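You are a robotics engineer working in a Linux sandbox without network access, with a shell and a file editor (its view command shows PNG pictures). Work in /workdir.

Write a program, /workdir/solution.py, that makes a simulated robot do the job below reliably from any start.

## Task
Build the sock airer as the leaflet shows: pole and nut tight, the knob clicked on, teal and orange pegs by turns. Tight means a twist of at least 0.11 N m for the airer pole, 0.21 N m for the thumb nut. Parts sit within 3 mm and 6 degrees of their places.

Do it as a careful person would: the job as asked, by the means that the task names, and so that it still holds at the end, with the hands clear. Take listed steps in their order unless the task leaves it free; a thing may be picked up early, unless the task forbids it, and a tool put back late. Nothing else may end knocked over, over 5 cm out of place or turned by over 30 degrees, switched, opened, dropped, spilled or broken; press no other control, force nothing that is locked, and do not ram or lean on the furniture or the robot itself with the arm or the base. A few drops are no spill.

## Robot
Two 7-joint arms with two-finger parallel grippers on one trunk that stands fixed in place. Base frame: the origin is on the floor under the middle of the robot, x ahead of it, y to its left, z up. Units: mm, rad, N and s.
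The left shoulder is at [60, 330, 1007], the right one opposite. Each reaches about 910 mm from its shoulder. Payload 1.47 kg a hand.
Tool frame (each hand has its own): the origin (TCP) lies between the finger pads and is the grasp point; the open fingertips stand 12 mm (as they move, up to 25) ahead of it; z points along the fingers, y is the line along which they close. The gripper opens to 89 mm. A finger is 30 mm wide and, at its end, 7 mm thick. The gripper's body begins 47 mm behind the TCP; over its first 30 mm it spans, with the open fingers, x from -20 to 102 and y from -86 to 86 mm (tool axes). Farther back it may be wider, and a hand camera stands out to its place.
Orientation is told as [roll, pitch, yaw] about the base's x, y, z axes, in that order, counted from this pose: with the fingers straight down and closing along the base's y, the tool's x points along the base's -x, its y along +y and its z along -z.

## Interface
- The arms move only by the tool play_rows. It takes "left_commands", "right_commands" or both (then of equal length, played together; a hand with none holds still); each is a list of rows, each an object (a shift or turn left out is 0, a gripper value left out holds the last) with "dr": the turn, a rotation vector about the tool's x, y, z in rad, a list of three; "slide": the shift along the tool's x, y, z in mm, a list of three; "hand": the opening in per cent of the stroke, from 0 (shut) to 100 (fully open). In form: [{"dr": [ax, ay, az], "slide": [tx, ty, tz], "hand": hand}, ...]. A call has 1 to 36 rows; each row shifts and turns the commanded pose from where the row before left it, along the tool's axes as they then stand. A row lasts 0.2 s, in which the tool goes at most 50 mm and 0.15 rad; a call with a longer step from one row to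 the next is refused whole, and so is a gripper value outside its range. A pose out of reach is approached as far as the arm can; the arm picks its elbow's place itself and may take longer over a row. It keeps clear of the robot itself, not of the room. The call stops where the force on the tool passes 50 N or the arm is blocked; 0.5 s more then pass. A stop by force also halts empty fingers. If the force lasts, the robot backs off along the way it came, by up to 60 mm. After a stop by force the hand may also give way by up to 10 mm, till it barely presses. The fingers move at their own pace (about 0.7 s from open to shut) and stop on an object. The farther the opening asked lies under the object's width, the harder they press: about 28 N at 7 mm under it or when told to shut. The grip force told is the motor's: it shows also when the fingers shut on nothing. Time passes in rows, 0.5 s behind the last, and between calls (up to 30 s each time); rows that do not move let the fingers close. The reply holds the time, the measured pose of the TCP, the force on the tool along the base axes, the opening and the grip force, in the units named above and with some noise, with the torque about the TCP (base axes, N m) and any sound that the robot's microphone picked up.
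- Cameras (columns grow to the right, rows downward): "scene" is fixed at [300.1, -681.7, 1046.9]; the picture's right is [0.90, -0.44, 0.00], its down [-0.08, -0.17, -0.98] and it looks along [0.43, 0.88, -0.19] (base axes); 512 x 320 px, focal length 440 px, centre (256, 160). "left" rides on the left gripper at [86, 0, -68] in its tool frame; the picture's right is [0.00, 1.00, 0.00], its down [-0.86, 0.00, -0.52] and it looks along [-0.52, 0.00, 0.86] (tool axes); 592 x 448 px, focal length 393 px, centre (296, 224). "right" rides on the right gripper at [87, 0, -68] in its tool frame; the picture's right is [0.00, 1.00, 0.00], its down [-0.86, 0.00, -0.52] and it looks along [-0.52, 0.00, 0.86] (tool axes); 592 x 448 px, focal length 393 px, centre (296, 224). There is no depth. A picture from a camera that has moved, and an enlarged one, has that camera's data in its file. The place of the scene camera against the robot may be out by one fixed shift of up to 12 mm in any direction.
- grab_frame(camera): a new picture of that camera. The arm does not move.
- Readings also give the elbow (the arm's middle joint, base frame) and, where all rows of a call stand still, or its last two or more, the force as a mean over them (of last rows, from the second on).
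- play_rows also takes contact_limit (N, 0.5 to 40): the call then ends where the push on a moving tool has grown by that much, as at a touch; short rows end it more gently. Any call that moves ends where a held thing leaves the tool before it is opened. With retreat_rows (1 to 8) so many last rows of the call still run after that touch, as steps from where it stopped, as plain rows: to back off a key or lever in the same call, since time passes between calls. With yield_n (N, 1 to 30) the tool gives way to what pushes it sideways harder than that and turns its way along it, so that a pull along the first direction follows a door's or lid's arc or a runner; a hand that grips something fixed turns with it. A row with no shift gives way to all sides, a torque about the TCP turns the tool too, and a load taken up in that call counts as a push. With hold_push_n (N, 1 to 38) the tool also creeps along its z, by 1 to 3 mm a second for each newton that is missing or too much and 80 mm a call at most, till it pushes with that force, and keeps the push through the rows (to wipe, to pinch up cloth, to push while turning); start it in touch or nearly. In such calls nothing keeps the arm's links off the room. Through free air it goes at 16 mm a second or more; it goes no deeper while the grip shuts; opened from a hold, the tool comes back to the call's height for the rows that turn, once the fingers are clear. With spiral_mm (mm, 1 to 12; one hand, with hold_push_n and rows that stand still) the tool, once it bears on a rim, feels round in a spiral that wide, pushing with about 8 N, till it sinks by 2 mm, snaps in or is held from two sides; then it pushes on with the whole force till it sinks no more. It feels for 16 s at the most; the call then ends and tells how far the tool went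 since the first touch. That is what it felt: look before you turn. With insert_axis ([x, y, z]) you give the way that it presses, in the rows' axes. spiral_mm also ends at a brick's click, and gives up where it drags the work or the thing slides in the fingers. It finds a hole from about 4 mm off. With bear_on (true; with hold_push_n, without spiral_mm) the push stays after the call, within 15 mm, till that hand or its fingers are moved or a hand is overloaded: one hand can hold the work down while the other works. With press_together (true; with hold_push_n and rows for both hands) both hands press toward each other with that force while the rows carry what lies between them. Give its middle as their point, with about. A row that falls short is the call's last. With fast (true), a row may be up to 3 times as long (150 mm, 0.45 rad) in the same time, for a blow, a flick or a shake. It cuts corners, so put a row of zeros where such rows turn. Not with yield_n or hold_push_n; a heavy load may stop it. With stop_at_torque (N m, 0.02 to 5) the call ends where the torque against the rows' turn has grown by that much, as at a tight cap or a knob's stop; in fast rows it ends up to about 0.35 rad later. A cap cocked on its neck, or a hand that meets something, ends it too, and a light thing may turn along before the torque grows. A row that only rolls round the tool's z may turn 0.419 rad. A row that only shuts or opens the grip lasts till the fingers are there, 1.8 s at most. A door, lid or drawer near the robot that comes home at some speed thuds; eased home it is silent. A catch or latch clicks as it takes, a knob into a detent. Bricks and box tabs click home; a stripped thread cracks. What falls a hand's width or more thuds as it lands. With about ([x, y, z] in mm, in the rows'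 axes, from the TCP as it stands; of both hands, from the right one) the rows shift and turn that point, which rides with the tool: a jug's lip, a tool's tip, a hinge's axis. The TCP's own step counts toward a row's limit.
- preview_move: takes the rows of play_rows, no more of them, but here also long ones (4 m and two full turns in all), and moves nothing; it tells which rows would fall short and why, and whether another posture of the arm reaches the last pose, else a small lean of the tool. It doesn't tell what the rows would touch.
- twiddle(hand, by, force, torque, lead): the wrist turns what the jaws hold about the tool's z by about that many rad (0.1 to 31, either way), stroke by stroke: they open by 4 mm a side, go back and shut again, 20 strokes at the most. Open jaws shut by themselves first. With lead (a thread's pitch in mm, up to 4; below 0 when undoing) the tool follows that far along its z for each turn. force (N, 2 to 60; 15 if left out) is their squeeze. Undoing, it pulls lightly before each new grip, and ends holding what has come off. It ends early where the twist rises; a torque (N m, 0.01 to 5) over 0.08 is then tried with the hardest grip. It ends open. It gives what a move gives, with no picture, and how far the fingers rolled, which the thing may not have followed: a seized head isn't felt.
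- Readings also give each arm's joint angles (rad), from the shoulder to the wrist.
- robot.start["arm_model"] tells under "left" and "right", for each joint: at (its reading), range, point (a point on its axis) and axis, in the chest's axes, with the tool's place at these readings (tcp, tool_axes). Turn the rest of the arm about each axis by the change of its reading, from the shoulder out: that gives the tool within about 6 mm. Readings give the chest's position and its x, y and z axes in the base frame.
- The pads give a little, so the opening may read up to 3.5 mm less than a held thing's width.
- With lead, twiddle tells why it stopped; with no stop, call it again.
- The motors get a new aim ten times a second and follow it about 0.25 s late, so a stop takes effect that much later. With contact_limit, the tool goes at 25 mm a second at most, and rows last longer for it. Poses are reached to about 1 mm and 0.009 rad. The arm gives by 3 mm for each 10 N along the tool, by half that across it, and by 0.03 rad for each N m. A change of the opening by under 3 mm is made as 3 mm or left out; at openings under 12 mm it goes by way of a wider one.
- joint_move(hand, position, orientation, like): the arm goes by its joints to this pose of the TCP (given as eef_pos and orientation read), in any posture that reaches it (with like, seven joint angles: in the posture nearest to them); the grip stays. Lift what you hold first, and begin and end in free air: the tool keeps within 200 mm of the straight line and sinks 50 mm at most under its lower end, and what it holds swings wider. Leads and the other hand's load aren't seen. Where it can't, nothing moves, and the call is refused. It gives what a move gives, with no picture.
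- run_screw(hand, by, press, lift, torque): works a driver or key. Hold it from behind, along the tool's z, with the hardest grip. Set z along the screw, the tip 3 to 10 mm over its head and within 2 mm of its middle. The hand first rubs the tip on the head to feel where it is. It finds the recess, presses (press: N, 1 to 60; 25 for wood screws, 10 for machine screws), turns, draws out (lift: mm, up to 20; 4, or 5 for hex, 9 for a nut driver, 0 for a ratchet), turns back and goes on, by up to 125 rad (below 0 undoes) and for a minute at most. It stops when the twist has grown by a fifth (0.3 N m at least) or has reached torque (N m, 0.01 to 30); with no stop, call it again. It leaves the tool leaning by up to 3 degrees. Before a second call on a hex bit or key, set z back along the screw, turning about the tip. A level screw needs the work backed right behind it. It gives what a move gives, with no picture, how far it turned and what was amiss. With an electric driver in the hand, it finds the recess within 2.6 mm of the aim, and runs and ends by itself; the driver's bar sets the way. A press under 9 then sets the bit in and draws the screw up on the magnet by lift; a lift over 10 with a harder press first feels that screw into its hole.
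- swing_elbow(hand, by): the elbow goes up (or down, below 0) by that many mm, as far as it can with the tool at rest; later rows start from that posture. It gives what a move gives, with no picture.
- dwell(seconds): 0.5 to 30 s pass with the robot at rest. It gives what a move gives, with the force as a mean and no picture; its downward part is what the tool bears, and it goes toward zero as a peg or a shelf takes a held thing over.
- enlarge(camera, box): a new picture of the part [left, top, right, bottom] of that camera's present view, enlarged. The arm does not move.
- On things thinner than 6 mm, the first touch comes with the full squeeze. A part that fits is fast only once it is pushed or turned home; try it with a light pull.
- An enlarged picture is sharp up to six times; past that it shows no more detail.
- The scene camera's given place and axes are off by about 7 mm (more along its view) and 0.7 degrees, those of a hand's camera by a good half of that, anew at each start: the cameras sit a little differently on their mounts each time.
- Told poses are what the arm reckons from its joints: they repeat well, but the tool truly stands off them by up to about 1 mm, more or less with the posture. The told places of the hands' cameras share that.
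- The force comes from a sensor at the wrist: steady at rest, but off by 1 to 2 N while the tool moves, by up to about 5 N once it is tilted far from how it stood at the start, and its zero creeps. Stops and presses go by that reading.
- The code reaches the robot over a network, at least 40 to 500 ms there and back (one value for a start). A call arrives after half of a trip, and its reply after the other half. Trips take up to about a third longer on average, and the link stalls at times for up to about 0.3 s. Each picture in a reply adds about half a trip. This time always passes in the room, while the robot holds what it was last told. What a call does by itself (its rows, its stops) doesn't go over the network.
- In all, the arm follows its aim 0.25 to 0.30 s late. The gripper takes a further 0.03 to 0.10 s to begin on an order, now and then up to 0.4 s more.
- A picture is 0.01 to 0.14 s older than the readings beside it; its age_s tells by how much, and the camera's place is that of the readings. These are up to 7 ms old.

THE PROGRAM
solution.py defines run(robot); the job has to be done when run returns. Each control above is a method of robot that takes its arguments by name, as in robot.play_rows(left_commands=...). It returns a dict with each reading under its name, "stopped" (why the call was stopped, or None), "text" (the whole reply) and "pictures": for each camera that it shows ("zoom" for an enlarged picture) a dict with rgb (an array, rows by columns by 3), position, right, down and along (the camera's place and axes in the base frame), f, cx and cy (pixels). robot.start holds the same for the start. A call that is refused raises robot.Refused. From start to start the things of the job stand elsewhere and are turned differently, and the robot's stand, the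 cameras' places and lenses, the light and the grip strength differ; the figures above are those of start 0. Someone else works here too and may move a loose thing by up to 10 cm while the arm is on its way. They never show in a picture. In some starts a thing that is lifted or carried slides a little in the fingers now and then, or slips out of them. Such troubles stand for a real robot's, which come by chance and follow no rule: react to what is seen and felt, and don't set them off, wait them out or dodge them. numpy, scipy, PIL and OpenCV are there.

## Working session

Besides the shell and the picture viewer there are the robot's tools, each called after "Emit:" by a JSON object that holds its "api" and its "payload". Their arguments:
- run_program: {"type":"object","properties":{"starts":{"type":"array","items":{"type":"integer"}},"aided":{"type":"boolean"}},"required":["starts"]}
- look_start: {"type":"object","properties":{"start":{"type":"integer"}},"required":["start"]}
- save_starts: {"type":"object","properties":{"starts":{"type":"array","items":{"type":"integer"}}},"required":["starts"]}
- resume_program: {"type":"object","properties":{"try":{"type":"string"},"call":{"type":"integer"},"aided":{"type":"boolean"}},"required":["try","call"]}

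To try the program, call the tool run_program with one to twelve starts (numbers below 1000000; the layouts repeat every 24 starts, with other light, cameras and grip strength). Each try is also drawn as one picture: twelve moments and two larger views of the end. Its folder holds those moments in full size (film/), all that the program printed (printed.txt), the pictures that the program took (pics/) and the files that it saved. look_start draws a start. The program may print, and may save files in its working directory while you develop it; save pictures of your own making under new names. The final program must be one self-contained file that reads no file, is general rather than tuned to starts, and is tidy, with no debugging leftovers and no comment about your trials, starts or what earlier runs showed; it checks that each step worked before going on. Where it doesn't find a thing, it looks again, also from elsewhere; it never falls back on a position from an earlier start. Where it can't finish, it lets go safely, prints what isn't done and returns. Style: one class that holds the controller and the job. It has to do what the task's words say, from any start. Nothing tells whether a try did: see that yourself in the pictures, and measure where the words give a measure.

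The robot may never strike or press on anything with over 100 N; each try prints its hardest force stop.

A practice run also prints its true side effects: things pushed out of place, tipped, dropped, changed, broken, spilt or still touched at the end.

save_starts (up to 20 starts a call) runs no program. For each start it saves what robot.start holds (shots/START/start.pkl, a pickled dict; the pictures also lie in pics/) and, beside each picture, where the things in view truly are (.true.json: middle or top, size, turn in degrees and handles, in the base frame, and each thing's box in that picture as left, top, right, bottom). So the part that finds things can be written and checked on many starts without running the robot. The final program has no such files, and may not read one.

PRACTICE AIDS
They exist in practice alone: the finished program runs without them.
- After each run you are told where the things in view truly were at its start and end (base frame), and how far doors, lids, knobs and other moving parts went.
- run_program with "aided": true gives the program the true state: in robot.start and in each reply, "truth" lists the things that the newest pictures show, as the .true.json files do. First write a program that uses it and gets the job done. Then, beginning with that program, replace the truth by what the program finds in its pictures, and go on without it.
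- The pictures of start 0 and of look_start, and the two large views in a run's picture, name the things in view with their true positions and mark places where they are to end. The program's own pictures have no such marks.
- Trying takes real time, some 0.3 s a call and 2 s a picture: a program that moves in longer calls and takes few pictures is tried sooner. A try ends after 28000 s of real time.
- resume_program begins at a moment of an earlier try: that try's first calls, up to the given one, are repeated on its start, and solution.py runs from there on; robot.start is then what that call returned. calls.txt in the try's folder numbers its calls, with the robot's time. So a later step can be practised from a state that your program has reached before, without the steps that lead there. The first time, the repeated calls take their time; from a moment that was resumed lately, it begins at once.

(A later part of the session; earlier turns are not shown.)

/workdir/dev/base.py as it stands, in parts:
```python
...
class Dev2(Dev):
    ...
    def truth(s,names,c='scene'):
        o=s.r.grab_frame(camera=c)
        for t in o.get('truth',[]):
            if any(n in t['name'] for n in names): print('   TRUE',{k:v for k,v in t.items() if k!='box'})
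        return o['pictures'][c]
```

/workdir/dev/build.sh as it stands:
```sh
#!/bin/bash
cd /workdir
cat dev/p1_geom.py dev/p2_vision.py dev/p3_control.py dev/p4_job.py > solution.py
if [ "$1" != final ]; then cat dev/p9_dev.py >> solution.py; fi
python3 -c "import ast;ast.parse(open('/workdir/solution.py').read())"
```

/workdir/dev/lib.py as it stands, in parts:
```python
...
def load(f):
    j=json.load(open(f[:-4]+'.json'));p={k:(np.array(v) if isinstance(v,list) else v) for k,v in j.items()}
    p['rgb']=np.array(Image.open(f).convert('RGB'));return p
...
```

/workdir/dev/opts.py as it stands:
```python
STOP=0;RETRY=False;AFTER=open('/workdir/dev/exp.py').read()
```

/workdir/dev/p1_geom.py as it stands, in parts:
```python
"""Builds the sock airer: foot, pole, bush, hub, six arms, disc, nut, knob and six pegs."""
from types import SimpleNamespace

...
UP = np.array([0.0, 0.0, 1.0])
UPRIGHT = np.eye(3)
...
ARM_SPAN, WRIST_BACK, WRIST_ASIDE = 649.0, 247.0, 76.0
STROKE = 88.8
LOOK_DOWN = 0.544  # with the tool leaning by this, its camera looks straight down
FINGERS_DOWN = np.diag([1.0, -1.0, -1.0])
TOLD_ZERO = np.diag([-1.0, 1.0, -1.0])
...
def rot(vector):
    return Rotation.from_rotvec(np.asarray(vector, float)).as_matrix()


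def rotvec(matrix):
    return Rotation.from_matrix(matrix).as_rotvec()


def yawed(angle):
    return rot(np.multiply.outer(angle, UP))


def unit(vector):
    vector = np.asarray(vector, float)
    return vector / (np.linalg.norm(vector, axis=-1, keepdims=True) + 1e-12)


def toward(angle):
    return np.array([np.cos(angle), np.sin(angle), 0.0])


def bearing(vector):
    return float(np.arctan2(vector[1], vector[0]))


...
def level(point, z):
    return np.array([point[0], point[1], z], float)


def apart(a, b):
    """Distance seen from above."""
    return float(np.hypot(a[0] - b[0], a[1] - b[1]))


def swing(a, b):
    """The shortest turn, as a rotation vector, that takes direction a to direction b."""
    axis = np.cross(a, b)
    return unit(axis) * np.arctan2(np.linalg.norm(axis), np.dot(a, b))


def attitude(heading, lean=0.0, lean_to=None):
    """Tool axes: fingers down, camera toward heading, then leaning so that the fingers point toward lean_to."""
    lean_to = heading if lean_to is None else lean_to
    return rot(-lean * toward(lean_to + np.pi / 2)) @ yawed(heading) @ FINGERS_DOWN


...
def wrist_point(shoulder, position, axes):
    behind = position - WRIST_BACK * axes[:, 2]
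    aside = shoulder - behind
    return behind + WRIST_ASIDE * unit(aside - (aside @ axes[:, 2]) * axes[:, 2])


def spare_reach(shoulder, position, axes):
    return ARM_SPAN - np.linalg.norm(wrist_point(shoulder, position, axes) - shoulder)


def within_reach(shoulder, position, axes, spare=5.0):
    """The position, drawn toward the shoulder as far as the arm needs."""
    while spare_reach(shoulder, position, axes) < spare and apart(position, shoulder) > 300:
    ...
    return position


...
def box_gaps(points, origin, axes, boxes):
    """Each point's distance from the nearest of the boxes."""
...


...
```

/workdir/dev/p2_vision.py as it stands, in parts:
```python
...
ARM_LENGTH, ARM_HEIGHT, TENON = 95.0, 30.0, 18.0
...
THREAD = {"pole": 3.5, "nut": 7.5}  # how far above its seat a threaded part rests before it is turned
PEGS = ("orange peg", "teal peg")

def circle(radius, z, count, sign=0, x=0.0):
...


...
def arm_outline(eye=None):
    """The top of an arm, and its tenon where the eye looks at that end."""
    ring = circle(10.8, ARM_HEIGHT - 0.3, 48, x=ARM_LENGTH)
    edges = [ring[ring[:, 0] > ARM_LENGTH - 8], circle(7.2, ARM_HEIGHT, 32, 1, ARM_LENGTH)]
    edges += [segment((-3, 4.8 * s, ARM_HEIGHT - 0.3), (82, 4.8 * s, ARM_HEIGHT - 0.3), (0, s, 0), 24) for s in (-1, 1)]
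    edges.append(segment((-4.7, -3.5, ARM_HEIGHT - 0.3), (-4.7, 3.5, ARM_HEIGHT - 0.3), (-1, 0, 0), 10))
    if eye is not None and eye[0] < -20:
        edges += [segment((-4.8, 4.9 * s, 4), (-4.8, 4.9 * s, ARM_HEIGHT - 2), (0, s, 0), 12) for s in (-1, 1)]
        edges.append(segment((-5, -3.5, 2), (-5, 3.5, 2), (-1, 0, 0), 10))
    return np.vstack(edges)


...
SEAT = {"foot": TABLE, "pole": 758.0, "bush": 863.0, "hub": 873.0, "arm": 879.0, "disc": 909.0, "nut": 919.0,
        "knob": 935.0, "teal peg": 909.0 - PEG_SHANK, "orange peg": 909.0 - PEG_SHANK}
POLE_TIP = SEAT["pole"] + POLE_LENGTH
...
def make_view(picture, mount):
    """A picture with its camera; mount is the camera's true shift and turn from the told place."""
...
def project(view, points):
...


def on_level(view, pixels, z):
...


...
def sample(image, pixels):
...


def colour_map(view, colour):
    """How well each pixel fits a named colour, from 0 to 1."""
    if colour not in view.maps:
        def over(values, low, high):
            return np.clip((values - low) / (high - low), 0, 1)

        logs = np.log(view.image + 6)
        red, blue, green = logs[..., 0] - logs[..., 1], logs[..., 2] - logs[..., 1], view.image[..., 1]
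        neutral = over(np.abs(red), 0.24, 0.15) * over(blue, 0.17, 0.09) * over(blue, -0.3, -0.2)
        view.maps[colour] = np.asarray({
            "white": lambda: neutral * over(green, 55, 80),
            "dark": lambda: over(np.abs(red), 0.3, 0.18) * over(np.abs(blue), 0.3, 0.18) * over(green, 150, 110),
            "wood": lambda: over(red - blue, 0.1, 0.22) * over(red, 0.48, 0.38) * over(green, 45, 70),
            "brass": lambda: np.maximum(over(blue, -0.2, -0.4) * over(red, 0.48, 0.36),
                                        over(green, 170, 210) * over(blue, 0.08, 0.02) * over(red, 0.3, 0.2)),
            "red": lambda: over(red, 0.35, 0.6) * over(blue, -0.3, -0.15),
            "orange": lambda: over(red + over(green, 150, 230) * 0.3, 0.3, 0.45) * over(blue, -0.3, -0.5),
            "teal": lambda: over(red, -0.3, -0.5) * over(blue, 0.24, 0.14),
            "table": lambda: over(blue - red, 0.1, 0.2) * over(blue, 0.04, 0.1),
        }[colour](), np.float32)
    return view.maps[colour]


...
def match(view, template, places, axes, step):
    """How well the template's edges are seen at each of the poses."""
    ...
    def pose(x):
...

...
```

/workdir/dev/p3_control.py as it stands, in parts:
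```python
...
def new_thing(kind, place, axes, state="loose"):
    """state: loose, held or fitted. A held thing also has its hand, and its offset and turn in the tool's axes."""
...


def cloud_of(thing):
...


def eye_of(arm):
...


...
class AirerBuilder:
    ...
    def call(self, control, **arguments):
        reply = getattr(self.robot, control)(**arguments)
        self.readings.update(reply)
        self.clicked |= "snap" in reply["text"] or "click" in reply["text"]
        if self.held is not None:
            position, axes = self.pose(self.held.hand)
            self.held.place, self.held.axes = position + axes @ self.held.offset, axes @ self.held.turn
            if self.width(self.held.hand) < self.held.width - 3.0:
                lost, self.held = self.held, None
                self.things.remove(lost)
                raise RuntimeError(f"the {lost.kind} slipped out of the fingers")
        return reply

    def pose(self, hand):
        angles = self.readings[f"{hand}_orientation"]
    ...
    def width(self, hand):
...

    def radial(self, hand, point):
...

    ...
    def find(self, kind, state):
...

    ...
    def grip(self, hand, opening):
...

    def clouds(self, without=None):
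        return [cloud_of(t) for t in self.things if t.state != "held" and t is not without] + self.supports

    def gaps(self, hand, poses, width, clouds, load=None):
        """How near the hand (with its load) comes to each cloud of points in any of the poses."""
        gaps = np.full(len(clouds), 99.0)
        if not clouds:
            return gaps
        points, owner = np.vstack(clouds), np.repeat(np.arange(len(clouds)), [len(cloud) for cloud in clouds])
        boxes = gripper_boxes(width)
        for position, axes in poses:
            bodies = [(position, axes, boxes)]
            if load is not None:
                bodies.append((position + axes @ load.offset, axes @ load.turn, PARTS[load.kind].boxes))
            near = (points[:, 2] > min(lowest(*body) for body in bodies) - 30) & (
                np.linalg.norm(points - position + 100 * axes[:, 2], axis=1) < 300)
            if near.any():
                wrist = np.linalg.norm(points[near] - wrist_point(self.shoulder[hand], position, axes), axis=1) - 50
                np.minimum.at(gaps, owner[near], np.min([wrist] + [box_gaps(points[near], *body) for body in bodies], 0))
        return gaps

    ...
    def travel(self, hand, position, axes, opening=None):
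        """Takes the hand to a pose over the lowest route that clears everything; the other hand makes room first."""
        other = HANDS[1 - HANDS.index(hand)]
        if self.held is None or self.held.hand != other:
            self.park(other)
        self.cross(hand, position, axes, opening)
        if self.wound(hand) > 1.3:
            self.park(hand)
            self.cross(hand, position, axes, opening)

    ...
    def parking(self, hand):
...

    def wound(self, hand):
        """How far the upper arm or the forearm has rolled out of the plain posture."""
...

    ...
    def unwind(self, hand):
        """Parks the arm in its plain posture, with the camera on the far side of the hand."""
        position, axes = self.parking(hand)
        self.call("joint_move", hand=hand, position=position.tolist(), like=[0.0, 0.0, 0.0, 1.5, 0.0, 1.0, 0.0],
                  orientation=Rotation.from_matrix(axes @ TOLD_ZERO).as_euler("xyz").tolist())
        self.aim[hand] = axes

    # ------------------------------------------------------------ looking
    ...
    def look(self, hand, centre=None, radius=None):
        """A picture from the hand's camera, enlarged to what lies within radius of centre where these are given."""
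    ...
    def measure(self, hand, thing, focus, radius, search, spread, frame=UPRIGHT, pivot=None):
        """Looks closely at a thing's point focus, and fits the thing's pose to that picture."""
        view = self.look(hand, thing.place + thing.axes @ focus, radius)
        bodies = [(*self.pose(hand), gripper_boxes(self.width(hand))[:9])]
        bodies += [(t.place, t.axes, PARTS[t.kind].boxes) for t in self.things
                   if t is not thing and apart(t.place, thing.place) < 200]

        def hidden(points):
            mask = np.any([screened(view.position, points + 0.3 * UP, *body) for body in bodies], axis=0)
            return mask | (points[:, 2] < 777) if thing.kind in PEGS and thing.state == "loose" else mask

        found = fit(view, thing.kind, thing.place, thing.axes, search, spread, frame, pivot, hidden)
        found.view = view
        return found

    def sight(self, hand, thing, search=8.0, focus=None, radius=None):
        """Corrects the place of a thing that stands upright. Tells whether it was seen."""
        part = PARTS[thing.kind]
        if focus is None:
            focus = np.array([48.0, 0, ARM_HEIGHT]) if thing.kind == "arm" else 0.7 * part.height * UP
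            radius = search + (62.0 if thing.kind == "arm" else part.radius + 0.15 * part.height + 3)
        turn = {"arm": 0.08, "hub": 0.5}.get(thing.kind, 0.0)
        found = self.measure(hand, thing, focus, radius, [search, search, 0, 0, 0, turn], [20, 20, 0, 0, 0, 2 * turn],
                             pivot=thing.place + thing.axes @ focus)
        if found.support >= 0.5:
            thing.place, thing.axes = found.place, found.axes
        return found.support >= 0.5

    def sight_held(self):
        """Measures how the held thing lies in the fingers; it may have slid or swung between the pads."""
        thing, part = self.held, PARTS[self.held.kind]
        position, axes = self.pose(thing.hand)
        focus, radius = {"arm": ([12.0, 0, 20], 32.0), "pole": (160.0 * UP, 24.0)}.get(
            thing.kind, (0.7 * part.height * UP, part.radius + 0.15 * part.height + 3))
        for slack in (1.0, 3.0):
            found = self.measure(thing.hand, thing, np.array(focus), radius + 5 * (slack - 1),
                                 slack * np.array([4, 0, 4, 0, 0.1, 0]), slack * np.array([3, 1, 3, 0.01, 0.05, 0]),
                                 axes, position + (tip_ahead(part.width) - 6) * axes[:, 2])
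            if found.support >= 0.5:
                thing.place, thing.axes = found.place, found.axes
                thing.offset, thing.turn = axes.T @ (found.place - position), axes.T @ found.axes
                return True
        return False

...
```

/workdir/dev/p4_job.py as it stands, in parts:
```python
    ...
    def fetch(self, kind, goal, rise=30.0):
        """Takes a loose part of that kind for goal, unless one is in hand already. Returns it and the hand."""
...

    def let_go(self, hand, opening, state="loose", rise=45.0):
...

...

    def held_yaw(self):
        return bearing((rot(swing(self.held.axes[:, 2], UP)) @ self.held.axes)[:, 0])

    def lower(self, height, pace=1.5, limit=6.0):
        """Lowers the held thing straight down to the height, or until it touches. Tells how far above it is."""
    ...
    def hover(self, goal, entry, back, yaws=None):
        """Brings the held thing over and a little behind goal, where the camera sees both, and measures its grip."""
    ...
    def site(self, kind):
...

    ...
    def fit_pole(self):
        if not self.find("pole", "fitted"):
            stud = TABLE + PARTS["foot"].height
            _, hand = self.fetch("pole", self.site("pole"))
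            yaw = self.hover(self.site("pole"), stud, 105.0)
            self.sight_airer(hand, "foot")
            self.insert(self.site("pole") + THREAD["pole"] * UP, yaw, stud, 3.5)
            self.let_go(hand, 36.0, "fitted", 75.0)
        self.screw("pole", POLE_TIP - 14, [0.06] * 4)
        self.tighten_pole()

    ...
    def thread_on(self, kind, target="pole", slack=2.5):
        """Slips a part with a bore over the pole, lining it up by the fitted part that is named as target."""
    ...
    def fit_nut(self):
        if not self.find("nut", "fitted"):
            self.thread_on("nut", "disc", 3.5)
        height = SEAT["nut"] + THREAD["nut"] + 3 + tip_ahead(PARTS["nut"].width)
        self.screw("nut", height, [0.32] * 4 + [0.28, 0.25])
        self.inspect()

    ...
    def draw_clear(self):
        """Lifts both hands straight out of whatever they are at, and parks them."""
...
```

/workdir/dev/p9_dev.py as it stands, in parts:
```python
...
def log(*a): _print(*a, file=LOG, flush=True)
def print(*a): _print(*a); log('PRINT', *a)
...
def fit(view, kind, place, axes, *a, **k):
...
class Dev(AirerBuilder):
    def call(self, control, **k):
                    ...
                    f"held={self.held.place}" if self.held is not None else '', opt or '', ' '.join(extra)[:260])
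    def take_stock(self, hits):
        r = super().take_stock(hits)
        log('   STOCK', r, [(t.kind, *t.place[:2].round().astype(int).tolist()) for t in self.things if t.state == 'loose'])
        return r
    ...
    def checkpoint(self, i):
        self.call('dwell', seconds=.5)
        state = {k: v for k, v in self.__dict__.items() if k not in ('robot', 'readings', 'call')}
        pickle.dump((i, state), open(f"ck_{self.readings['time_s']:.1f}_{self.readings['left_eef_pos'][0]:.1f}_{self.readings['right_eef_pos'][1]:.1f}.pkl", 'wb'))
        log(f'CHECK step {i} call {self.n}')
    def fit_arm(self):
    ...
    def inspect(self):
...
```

```bash
cd /workdir && cat >> dev/lib.py <<'E'
import glob,re
def replay(run):
    """(call, kind, view, place before, place after, support, hand) for each logged fit"""
    d=glob.glob(f'/workdir/runs/{run}*')[0]
    mount=pickle.load(open(sorted(glob.glob(d+'/ck_*.pkl'),key=lambda f:float(os.path.basename(f).split('_')[1]))[-1],'rb'))[1]['mount']
    zooms=sorted(glob.glob(d+'/pics/*_zoom.png'),key=lambda f:int(os.path.basename(f).split('_')[0]))
    fits=[];hand=None
    for l in open(d+'/log.txt'):
        m=re.match(r'#\d+ t=\S+ r\S+ \S+ (l|r) ',l)
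        if m: hand={'l':'left','r':'right'}[m[1]]
        m=re.search(r'FIT #(\d+) (.*) sup=(\S+) at \[(.*?)\] d=\[(.*?)\]',l)
        if m and not(fits and fits[-1][0]==int(m[1])):
            at,dd=(np.array(m[k].split(),float) for k in (4,5)); fits.append((int(m[1]),m[2],at-dd,at,float(m[3]),hand))
    for (n,kind,p0,p1,sup,hand),f in zip(fits[::-1],zooms[::-1]):
        yield n,kind,(lambda f=f,hand=hand:make_view(load(f),mount[hand])),p0,p1,sup,hand
E
cat > /tmp/t.py <<'E'
exec(open('/workdir/dev/lib.py').read())
ims=[]
for s in (28,29,30,31,32,33,34,35,37):
  for n,kind,V,p0,p1,sup,hand in replay(f'028_start{s}'):
    if kind!='arm' or p0[2]!=879 or n<340: continue
    v=V(); focus=on_level(v,np.array([296,224.]),909); yaw=bearing(focus-p0); R=yawed(yaw)
    f=fit(v,'arm',p0,R,[6,6,0,0,0,.08],[20,20,0,0,0,.16],pivot=focus)
    c=f.place+f.axes@[95,0,30]
    # radial profile of edges
    a=np.linspace(-2.2,2.2,40)+yaw; r=np.arange(4,14,.05)
    P=c+r[None,:,None]*np.stack([np.cos(a),np.sin(a),0*a],1)[:,None]
    I=sample(v.image,project(v,P)); g=np.linalg.norm(np.diff(I,axis=1),axis=2); g=gaussian_filter1d(g,1.5,axis=1)
    ro=r[:-1][np.argmax(g*(r[:-1]>9.5),1)]; ri=r[:-1][np.argmax(g*(r[:-1]>6.6)*(r[:-1]<8.5),1)]
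    A=np.c_[np.ones(40),np.cos(a),np.sin(a)]
    print(s,n,hand[0],int(np.degrees(yaw)),'sup %.2f'%f.support,'outer',np.linalg.lstsq(A,ro,rcond=None)[0].round(2),'inner',np.median(ri).round(2),'view',unit(c-v.position)[:2].round(2))
E
python3 /tmp/t.py | head -40
```

```text
28 458 r 137 sup 0.85 outer [10.94 -0.11 -0.05] inner 7.17 view [0.04 0.07]
28 436 l 77 sup 0.78 outer [10.92 -0.    0.03] inner 7.15 view [ 0.23 -0.02]
28 417 l 16 sup 0.71 outer [11.15 -0.38 -0.06] inner 7.17 view [0.05 0.02]
28 399 l -43 sup 0.84 outer [10.96 -0.17 -0.06] inner 7.15 view [ 0.06 -0.  ]
28 377 r -102 sup 0.87 outer [10.75  0.04 -0.02] inner 7.05 view [0.06 0.04]
28 358 l -162 sup 0.71 outer [10.98 -0.2   0.  ] inner 7.1 view [ 0.05 -0.01]
29 466 l 133 sup 0.72 outer [11.04  0.07 -0.1 ] inner 7.2 view [ 0.05 -0.01]
29 447 l 73 sup 0.73 outer [11.04 -0.21 -0.13] inner 7.2 view [ 0.05 -0.01]
29 428 l 13 sup 0.64 outer [11.16 -0.17  0.27] inner 7.27 view [ 0.04 -0.01]
29 409 l -47 sup 0.75 outer [11.03 -0.03  0.23] inner 7.15 view [ 0.04 -0.03]
29 390 r -106 sup 0.74 outer [11.03  0.03  0.16] inner 7.2 view [0.04 0.02]
29 370 l -166 sup 0.72 outer [11.07 -0.37  0.11] inner 7.17 view [ 0.04 -0.03]
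30 517 l 135 sup 0.78 outer [10.81 -0.09  0.13] inner 7.12 view [ 0.07 -0.03]
30 471 l 76 sup 0.67 outer [11.31 -0.5  -0.08] inner 7.02 view [ 0.09 -0.03]
30 451 l 16 sup 0.70 outer [11.12 -0.36  0.02] inner 7.15 view [ 0.07 -0.03]
30 433 l -43 sup 0.86 outer [10.89 -0.08 -0.03] inner 7.15 view [ 0.06 -0.06]
30 415 l -102 sup 0.89 outer [10.89 -0.04  0.2 ] inner 7.07 view [ 0.05 -0.05]
30 396 r -162 sup 0.76 outer [11.    0.06 -0.08] inner 7.25 view [0.02 0.05]
31 504 r 135 sup 0.77 outer [10.92  0.11 -0.02] inner 7.2 view [0.04 0.06]
31 485 l 76 sup 0.68 outer [11.22 -0.31 -0.1 ] inner 7.1 view [ 0.03 -0.01]
31 466 l 16 sup 0.77 outer [11.06 -0.3  -0.01] inner 7.17 view [ 0.04 -0.01]
31 447 l -44 sup 0.78 outer [10.96 -0.14 -0.04] inner 7.15 view [ 0.03 -0.02]
31 425 r -104 sup 0.85 outer [10.86 -0.02  0.16] inner 7.12 view [0.05 0.04]
31 405 l -164 sup 0.74 outer [11.04 -0.4   0.13] inner 7.15 view [ 0.03 -0.02]
32 470 r 139 sup 0.85 outer [11.03 -0.08 -0.19] inner 7.2 view [0.03 0.06]
32 449 l 79 sup 0.71 outer [11.03 -0.11 -0.12] inner 7.2 view [ 0.05 -0.02]
32 430 l 19 sup 0.61 outer [11.23 -0.58  0.15] inner 7.2 view [ 0.12 -0.05]
32 408 r -40 sup 0.90 outer [11.   -0.25 -0.03] inner 7.15 view [0.06 0.03]
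32 388 l -100 sup 0.75 outer [11.02  0.04  0.16] inner 7.2 view [ 0.03 -0.04]
32 367 r -160 sup 0.76 outer [11.06 -0.04 -0.01] inner 7.25 view [0.06 0.04]
33 538 l 142 sup 0.54 outer [11.34  0.37 -0.17] inner 6.72 view [ 0.07 -0.  ]
33 527 l 142 sup 0.70 outer [11.33 -0.46  0.34] inner 7.25 view [0.08 0.01]
33 507 l 82 sup 0.69 outer [11.35 -0.61 -0.15] inner 7.0 view [0.09 0.  ]
33 496 l 82 sup 0.45 outer [11.34  0.55 -0.5 ] inner 6.77 view [0.08 0.  ]
33 485 l 82 sup 0.61 outer [11.33 -0.51 -0.19] inner 7.05 view [ 0.08 -0.01]
33 465 l 22 sup 0.63 outer [11.15 -0.19  0.21] inner 7.27 view [ 0.07 -0.01]
33 446 l -37 sup 0.67 outer [11.03 -0.13  0.17] inner 7.15 view [ 0.06 -0.04]
33 426 r -97 sup 0.77 outer [10.99  0.    0.1 ] inner 7.2 view [0.02 0.04]
33 405 l -157 sup 0.75 outer [11.05 -0.18  0.28] inner 7.1 view [ 0.06 -0.03]
34 464 l 138 sup 0.81 outer [10.89  0.07  0.06] inner 7.17 view [0.03 0.  ]
```

```bash
cd /workdir && python3 - <<'E'
def sub(p,pairs):
    s=open(p).read()
    for a,b in pairs:
        assert s.count(a)==1,(p,a,s.count(a)); s=s.replace(a,b)
    open(p,'w').write(s)
open('/workdir/dev/sub.py','w').write('''def sub(p,pairs):
    p='/workdir/dev/'+p; s=open(p).read()
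    for a,b in pairs:
        assert s.count(a)==1,(p,a,s.count(a)); s=s.replace(a,b)
    open(p,'w').write(s)
''')
sub('dev/p2_vision.py',[('circle(10.8, ARM_HEIGHT - 0.3, 48','circle(10.95, ARM_HEIGHT - 0.3, 48'),
('''            "table": lambda: over(blue - red, 0.1, 0.2) * over(blue, 0.04, 0.1),\n''','')])
sub('dev/p1_geom.py',[('def spare_reach(','''def forearm_gaps(points, shoulder, position, axes):
    """Each point's distance from the wrist and forearm, with room for the elbow's swing."""
    wrist = wrist_point(shoulder, position, axes)
    way = unit(shoulder - wrist)
    along = np.clip((points - wrist) @ way, 0, 400)
    return np.linalg.norm(points - wrist - along[:, None] * way, axis=1) - np.interp(along, [0, 150], [58, 75])


def spare_reach(''')])
sub('dev/p3_control.py',[
('''                lost, self.held = self.held, None
                self.things.remove(lost)
                raise RuntimeError(f"the {lost.kind} slipped out of the fingers")
''','''                lost, self.held = self.held, None
                lost.state = "lost"
                raise RuntimeError(f"the {lost.kind} slipped out of the fingers")
        if "leant on" in reply["text"]:
            raise RuntimeError("an arm brushed against something")
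'''),
('if t.state != "held" and t is not without]','if t.state in ("loose", "fitted") and t is not without]'),
('''            if near.any():
                wrist = np.linalg.norm(points[near] - wrist_point(self.shoulder[hand], position, axes), axis=1) - 50
                np.minimum.at(gaps, owner[near], np.min([wrist] + [box_gaps(points[near], *body) for body in bodies], 0))
''','''            distances = forearm_gaps(points, self.shoulder[hand], position, axes)
            distances[near] = np.min([distances[near]] + [box_gaps(points[near], *body) for body in bodies], 0)
            gaps = np.minimum(gaps, np.minimum.reduceat(distances, firsts))
'''),
('points, owner = np.vstack(clouds), np.repeat(np.arange(len(clouds)), [len(cloud) for cloud in clouds])',
 'points, firsts = np.vstack(clouds), np.cumsum([0] + [len(cloud) for cloud in clouds[:-1]])'),
('        if self.wound(hand) > 1.3:','        if self.wound(hand) > (1.3 if self.held is None else 2.4):'),
('''        self.call("joint_move", hand=hand, position=position.tolist(), like=[0.0, 0.0, 0.0, 1.5, 0.0, 1.0, 0.0],
                  orientation=Rotation.from_matrix(axes @ TOLD_ZERO).as_euler("xyz").tolist())
        self.aim[hand] = axes
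''','''        for lift in (0, 15, 30):
            with suppress(self.robot.Refused):
                self.call("joint_move", hand=hand, position=(position + lift * UP).tolist(), like=PLAIN_POSTURE,
                          orientation=Rotation.from_matrix(axes @ TOLD_ZERO).as_euler("xyz").tolist())
                self.aim[hand] = axes
                return
'''),
('''                   if t is not thing and apart(t.place, thing.place) < 200]''','''                   if t is not thing and t.state != "lost" and apart(t.place, thing.place) < 200]'''),
('''        found = self.measure(hand, thing, focus, radius, [search, search, 0, 0, 0, turn], [20, 20, 0, 0, 0, 2 * turn],
                             pivot=thing.place + thing.axes @ focus)
        if found.support >= 0.5:
            thing.place, thing.axes = found.place, found.axes
''','''        found = self.measure(hand, thing, focus, radius, [search, search, 0, 0, 0, turn], [20, 20, give, 0, 0, 2 * turn],
                             pivot=thing.place + thing.axes @ focus)
        if found.support >= 0.5:
            thing.place, thing.axes = level(found.place, thing.place[2]), found.axes
'''),
('''        turn = {"arm": 0.08, "hub": 0.5}.get(thing.kind, 0.0)
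''','''        turn = {"arm": 0.08, "hub": 0.5}.get(thing.kind, 0.0)
        give = 2.0 if (thing.kind, thing.state) == ("arm", "fitted") else 0.0
'''),
('slack * np.array([4, 0, 4, 0, 0.1, 0]), slack * np.array([3, 1, 3, 0.01, 0.05, 0]),',
 'slack * np.array([4, 1 / slack, 4, 0, 0.1, 0]), slack * np.array([3, 1, 3, 0.01, 0.05, 0]),'),
('''            if found.support >= 0.5:
                thing.place, thing.axes = found.place, found.axes
                thing.offset''','''            if found.support >= (0.72 if thing.kind == "pole" else 0.5):
                thing.place, thing.axes = found.place, found.axes
                thing.offset'''),
])
sub('dev/p1_geom.py',[('from types import','from contextlib import suppress\nfrom types import'),
('STROKE = 88.8\n','PLAIN_POSTURE = [0.0, 0.0, 0.0, 1.5, 0.0, 1.0, 0.0]\nSTROKE = 88.8\n')])
sub('dev/p4_job.py',[
('''            _, hand = self.fetch("pole", self.site("pole"))''','''            pole, hand = self.fetch("pole", self.site("pole"))'''),
('''            self.let_go(hand, 36.0, "fitted", 75.0)
''','''            self.let_go(hand, 36.0, "fitted", 75.0)
            pole.place, pole.axes = self.site("pole") + THREAD["pole"] * UP, UPRIGHT
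'''),
('[0.32] * 4 + [0.28, 0.25]','[0.29] * 5 + [0.26]'),
('''    def held_yaw(self):
        return bearing((rot(swing(self.held.axes[:, 2], UP)) @ self.held.axes)[:, 0])

''',''),
])
E
python3 - <<'E'
exec(open('/workdir/dev/sub.py').read())
sub('p9_dev.py',[('''    def take_stock(self, hits):''','''    drop_in = None
    def follow(self, hand, poses, still=0, opening=None, **options):
        if self.held is None or self.drop_in is None: return super().follow(hand, poses, still, opening, **options)
        if len(poses) <= self.drop_in:
            self.drop_in -= len(poses); return super().follow(hand, poses, still, opening, **options)
        k, self.drop_in = self.drop_in, None
        position, aim, rows = self.pose(hand)[0], self.aim[hand], []
        for p, a in poses[:k+3]:
            rows.append({"slide": (aim.T @ (p - position)).tolist(), "dr": rotvec(aim.T @ a).tolist()}); position, aim = p, a
        rows[k]['hand'] = min(100., 100*(self.width(hand)+9)/STROKE); self.aim[hand] = aim
        log('DROP', self.held.kind, 'at', poses[k][0])
        for i in range(0, len(rows), 36): self.call('play_rows', **{hand+'_commands': rows[i:i+36]})
        self.call('dwell', seconds=.5); self.grip(hand, 0.)
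        raise RuntimeError('dropped, but still held')
    def take_stock(self, hits):''')])
E
cat > dev/exp.py <<'E'
rng=np.random.default_rng(int(d.robot.start['right_eef_pos'][0]*10))
VP=[("left", (620, 130, 1150), -0.3, LOOK_DOWN), ("left", (640, 380, 1160), 0.0, LOOK_DOWN),("right", (650, -50, 1160), 0.2, 0.6), ("right", (690, -170, 1090), 0.3, 0.9),
    ("right", (660, -200, 1120), 0.0, LOOK_DOWN), ("right", (560, -40, 1100), 0.5, 0.8),("left", (700, 480, 1090), 0.1, LOOK_DOWN), ("left", (700, 220, 1140), -0.2, 0.8)]
NAME={'arm':'airer arm','teal peg':'dolly peg','orange peg':'dolly peg','pole':'airer pole','bush':'bearing bush','hub':'airer hub','disc':'clamp disc','nut':'thumb nut','knob':'top knob'}
last={}
oc=d.robot
def keep(v):
    v=SimpleNamespace(**v.__dict__); v.image=v.image.round().astype(np.uint8); v.maps={}; return v
cases=[0]
def photo(lost):
    d.draw_clear()
    if d.find('hub','fitted'): d.inspect()
    far=[];truth={}
    for i in (0,1,6,7,2,3,4,5):
        hand,eye,heading,lean=VP[i]
        axes=attitude(heading,lean); d.travel(hand,eye-axes@d.camera[hand].position,axes,STROKE)
        far.append(keep(d.look(hand)))
        for x in d.readings['truth']: truth[x['name'],tuple(x['centre'])]=x
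    known=[t for t in d.things if t.state in('loose','fitted')]
    c=[x for x in truth.values() if x['name']==NAME[lost.kind] and all(np.linalg.norm(cloud_of(t)-x['centre'],axis=1).min()>11 or t.kind!=lost.kind and 'peg' not in t.kind for t in known) and all(np.linalg.norm(np.array(x['centre'])-o)>6 for o in old)]
    near=[]
    if c:
        x=min(c,key=lambda x:apart(x['centre'],lost.place)); c=np.array(x['centre']); old.append(c)
        hand='left' if c[1]>20 else 'right'; r=d.radial(hand,c)
        for tilt,to in ((0,0),(.55,0),(.6,1.5),(.6,-1.5)):
            way=rot(-tilt*toward(r+to+np.pi/2))@-UP; axes=rot(swing(-UP,way))@attitude(r,LOOK_DOWN)
            pos=c-270*way-axes@d.camera[hand].position
            while d.gaps(hand,[(within_reach(d.shoulder[hand],pos,axes),axes)],STROKE,d.clouds()).min()<25: pos=pos-15*way
            d.travel(hand,pos,axes,STROKE); near.append(keep(d.look(hand,c,110. if lost.kind=='pole' else 85.)))
    else: x=None
    log('CASE',cases[0],lost.kind,lost.place,x and (x['centre'],x['yaw'],x['tilt']))
    pickle.dump(dict(kind=lost.kind,slip=lost.place,truth=x,far=far,near=near,things=known,supports=d.supports,old=old[:-1] if x else old),open(f'case_{cases[0]}.pkl','wb')); cases[0]+=1
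    d.things=[t for t in d.things if t is not lost]
old=[]
def drop(kind,job):
    d.drop_in=int(rng.integers(4,36))
    try: job()
    except RuntimeError as e:
        log('EXC',e)
        lost=[t for t in d.things if t.state=='lost']
        if lost: photo(lost[0])
        else: d.draw_clear()
    d.drop_in=None
mode=int(rng.integers(3)); log('MODE',mode); d.step=5
def quick_pole():
    d.screw=d.tighten_pole=lambda *a:None
    try: d.fit_pole()
    finally: del d.screw,d.tighten_pole
    d.find('pole','fitted')[0].place=d.site('pole')+3.5*UP
if mode==0:
    drop('pole',quick_pole)
    if not d.find('pole','fitted'): d.things.append(new_thing('pole',d.site('pole'),UPRIGHT,'fitted'))
    for k in ('bush','hub','disc','nut','knob'):
        drop(k,lambda:(d.fetch(k,d.site(k)),d.hover(d.site(k),POLE_TIP,40.),d.travel(d.held.hand,*d.parking(d.held.hand))))
else:
    d.fit_pole(); d.thread_on('bush'); d.thread_on('hub')
    for i in range(6):
        if i in ((1,4,5) if mode==1 else (5,)): drop('arm',d.fit_arm)
        else: d.fit_arm()
    if mode==2:
        for k in PEGS*2:
            arm=d.find('arm','fitted')[int(rng.integers(5))]; g=level(eye_of(arm),SEAT[k])
            drop(k,lambda:(d.fetch(k,g,67),d.hover(g,909.,45.),d.travel(d.held.hand,*d.parking(d.held.hand))))
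    else:
        for k in ('disc','nut','knob'):
            drop(k,lambda:(d.fetch(k,d.site(k)),d.hover(d.site(k),POLE_TIP,40.),d.travel(d.held.hand,*d.parking(d.held.hand))))
E
echo "STOP=2;RETRY=True;AFTER=open('/workdir/dev/exp.py').read()" > dev/opts.py; dev/build.sh; python3 - <<'E'
import pickle,numpy as np
for i in range(24):
    s=pickle.load(open(f'/workdir/shots/{i}/start.pkl','rb')); r=np.random.default_rng(int(s['right_eef_pos'][0]*10)); print(i,int(r.integers(3)),end='; ')
E
```

```text
0 2; 1 0; 2 0; 3 1; 4 0; 5 2; 6 1; 7 2; 8 0; 9 2; 10 1; 11 1; 12 2; 13 0; 14 1; 15 2; 16 0; 17 2; 18 1; 19 1; 20 1; 21 0; 22 2; 23 0; 
```

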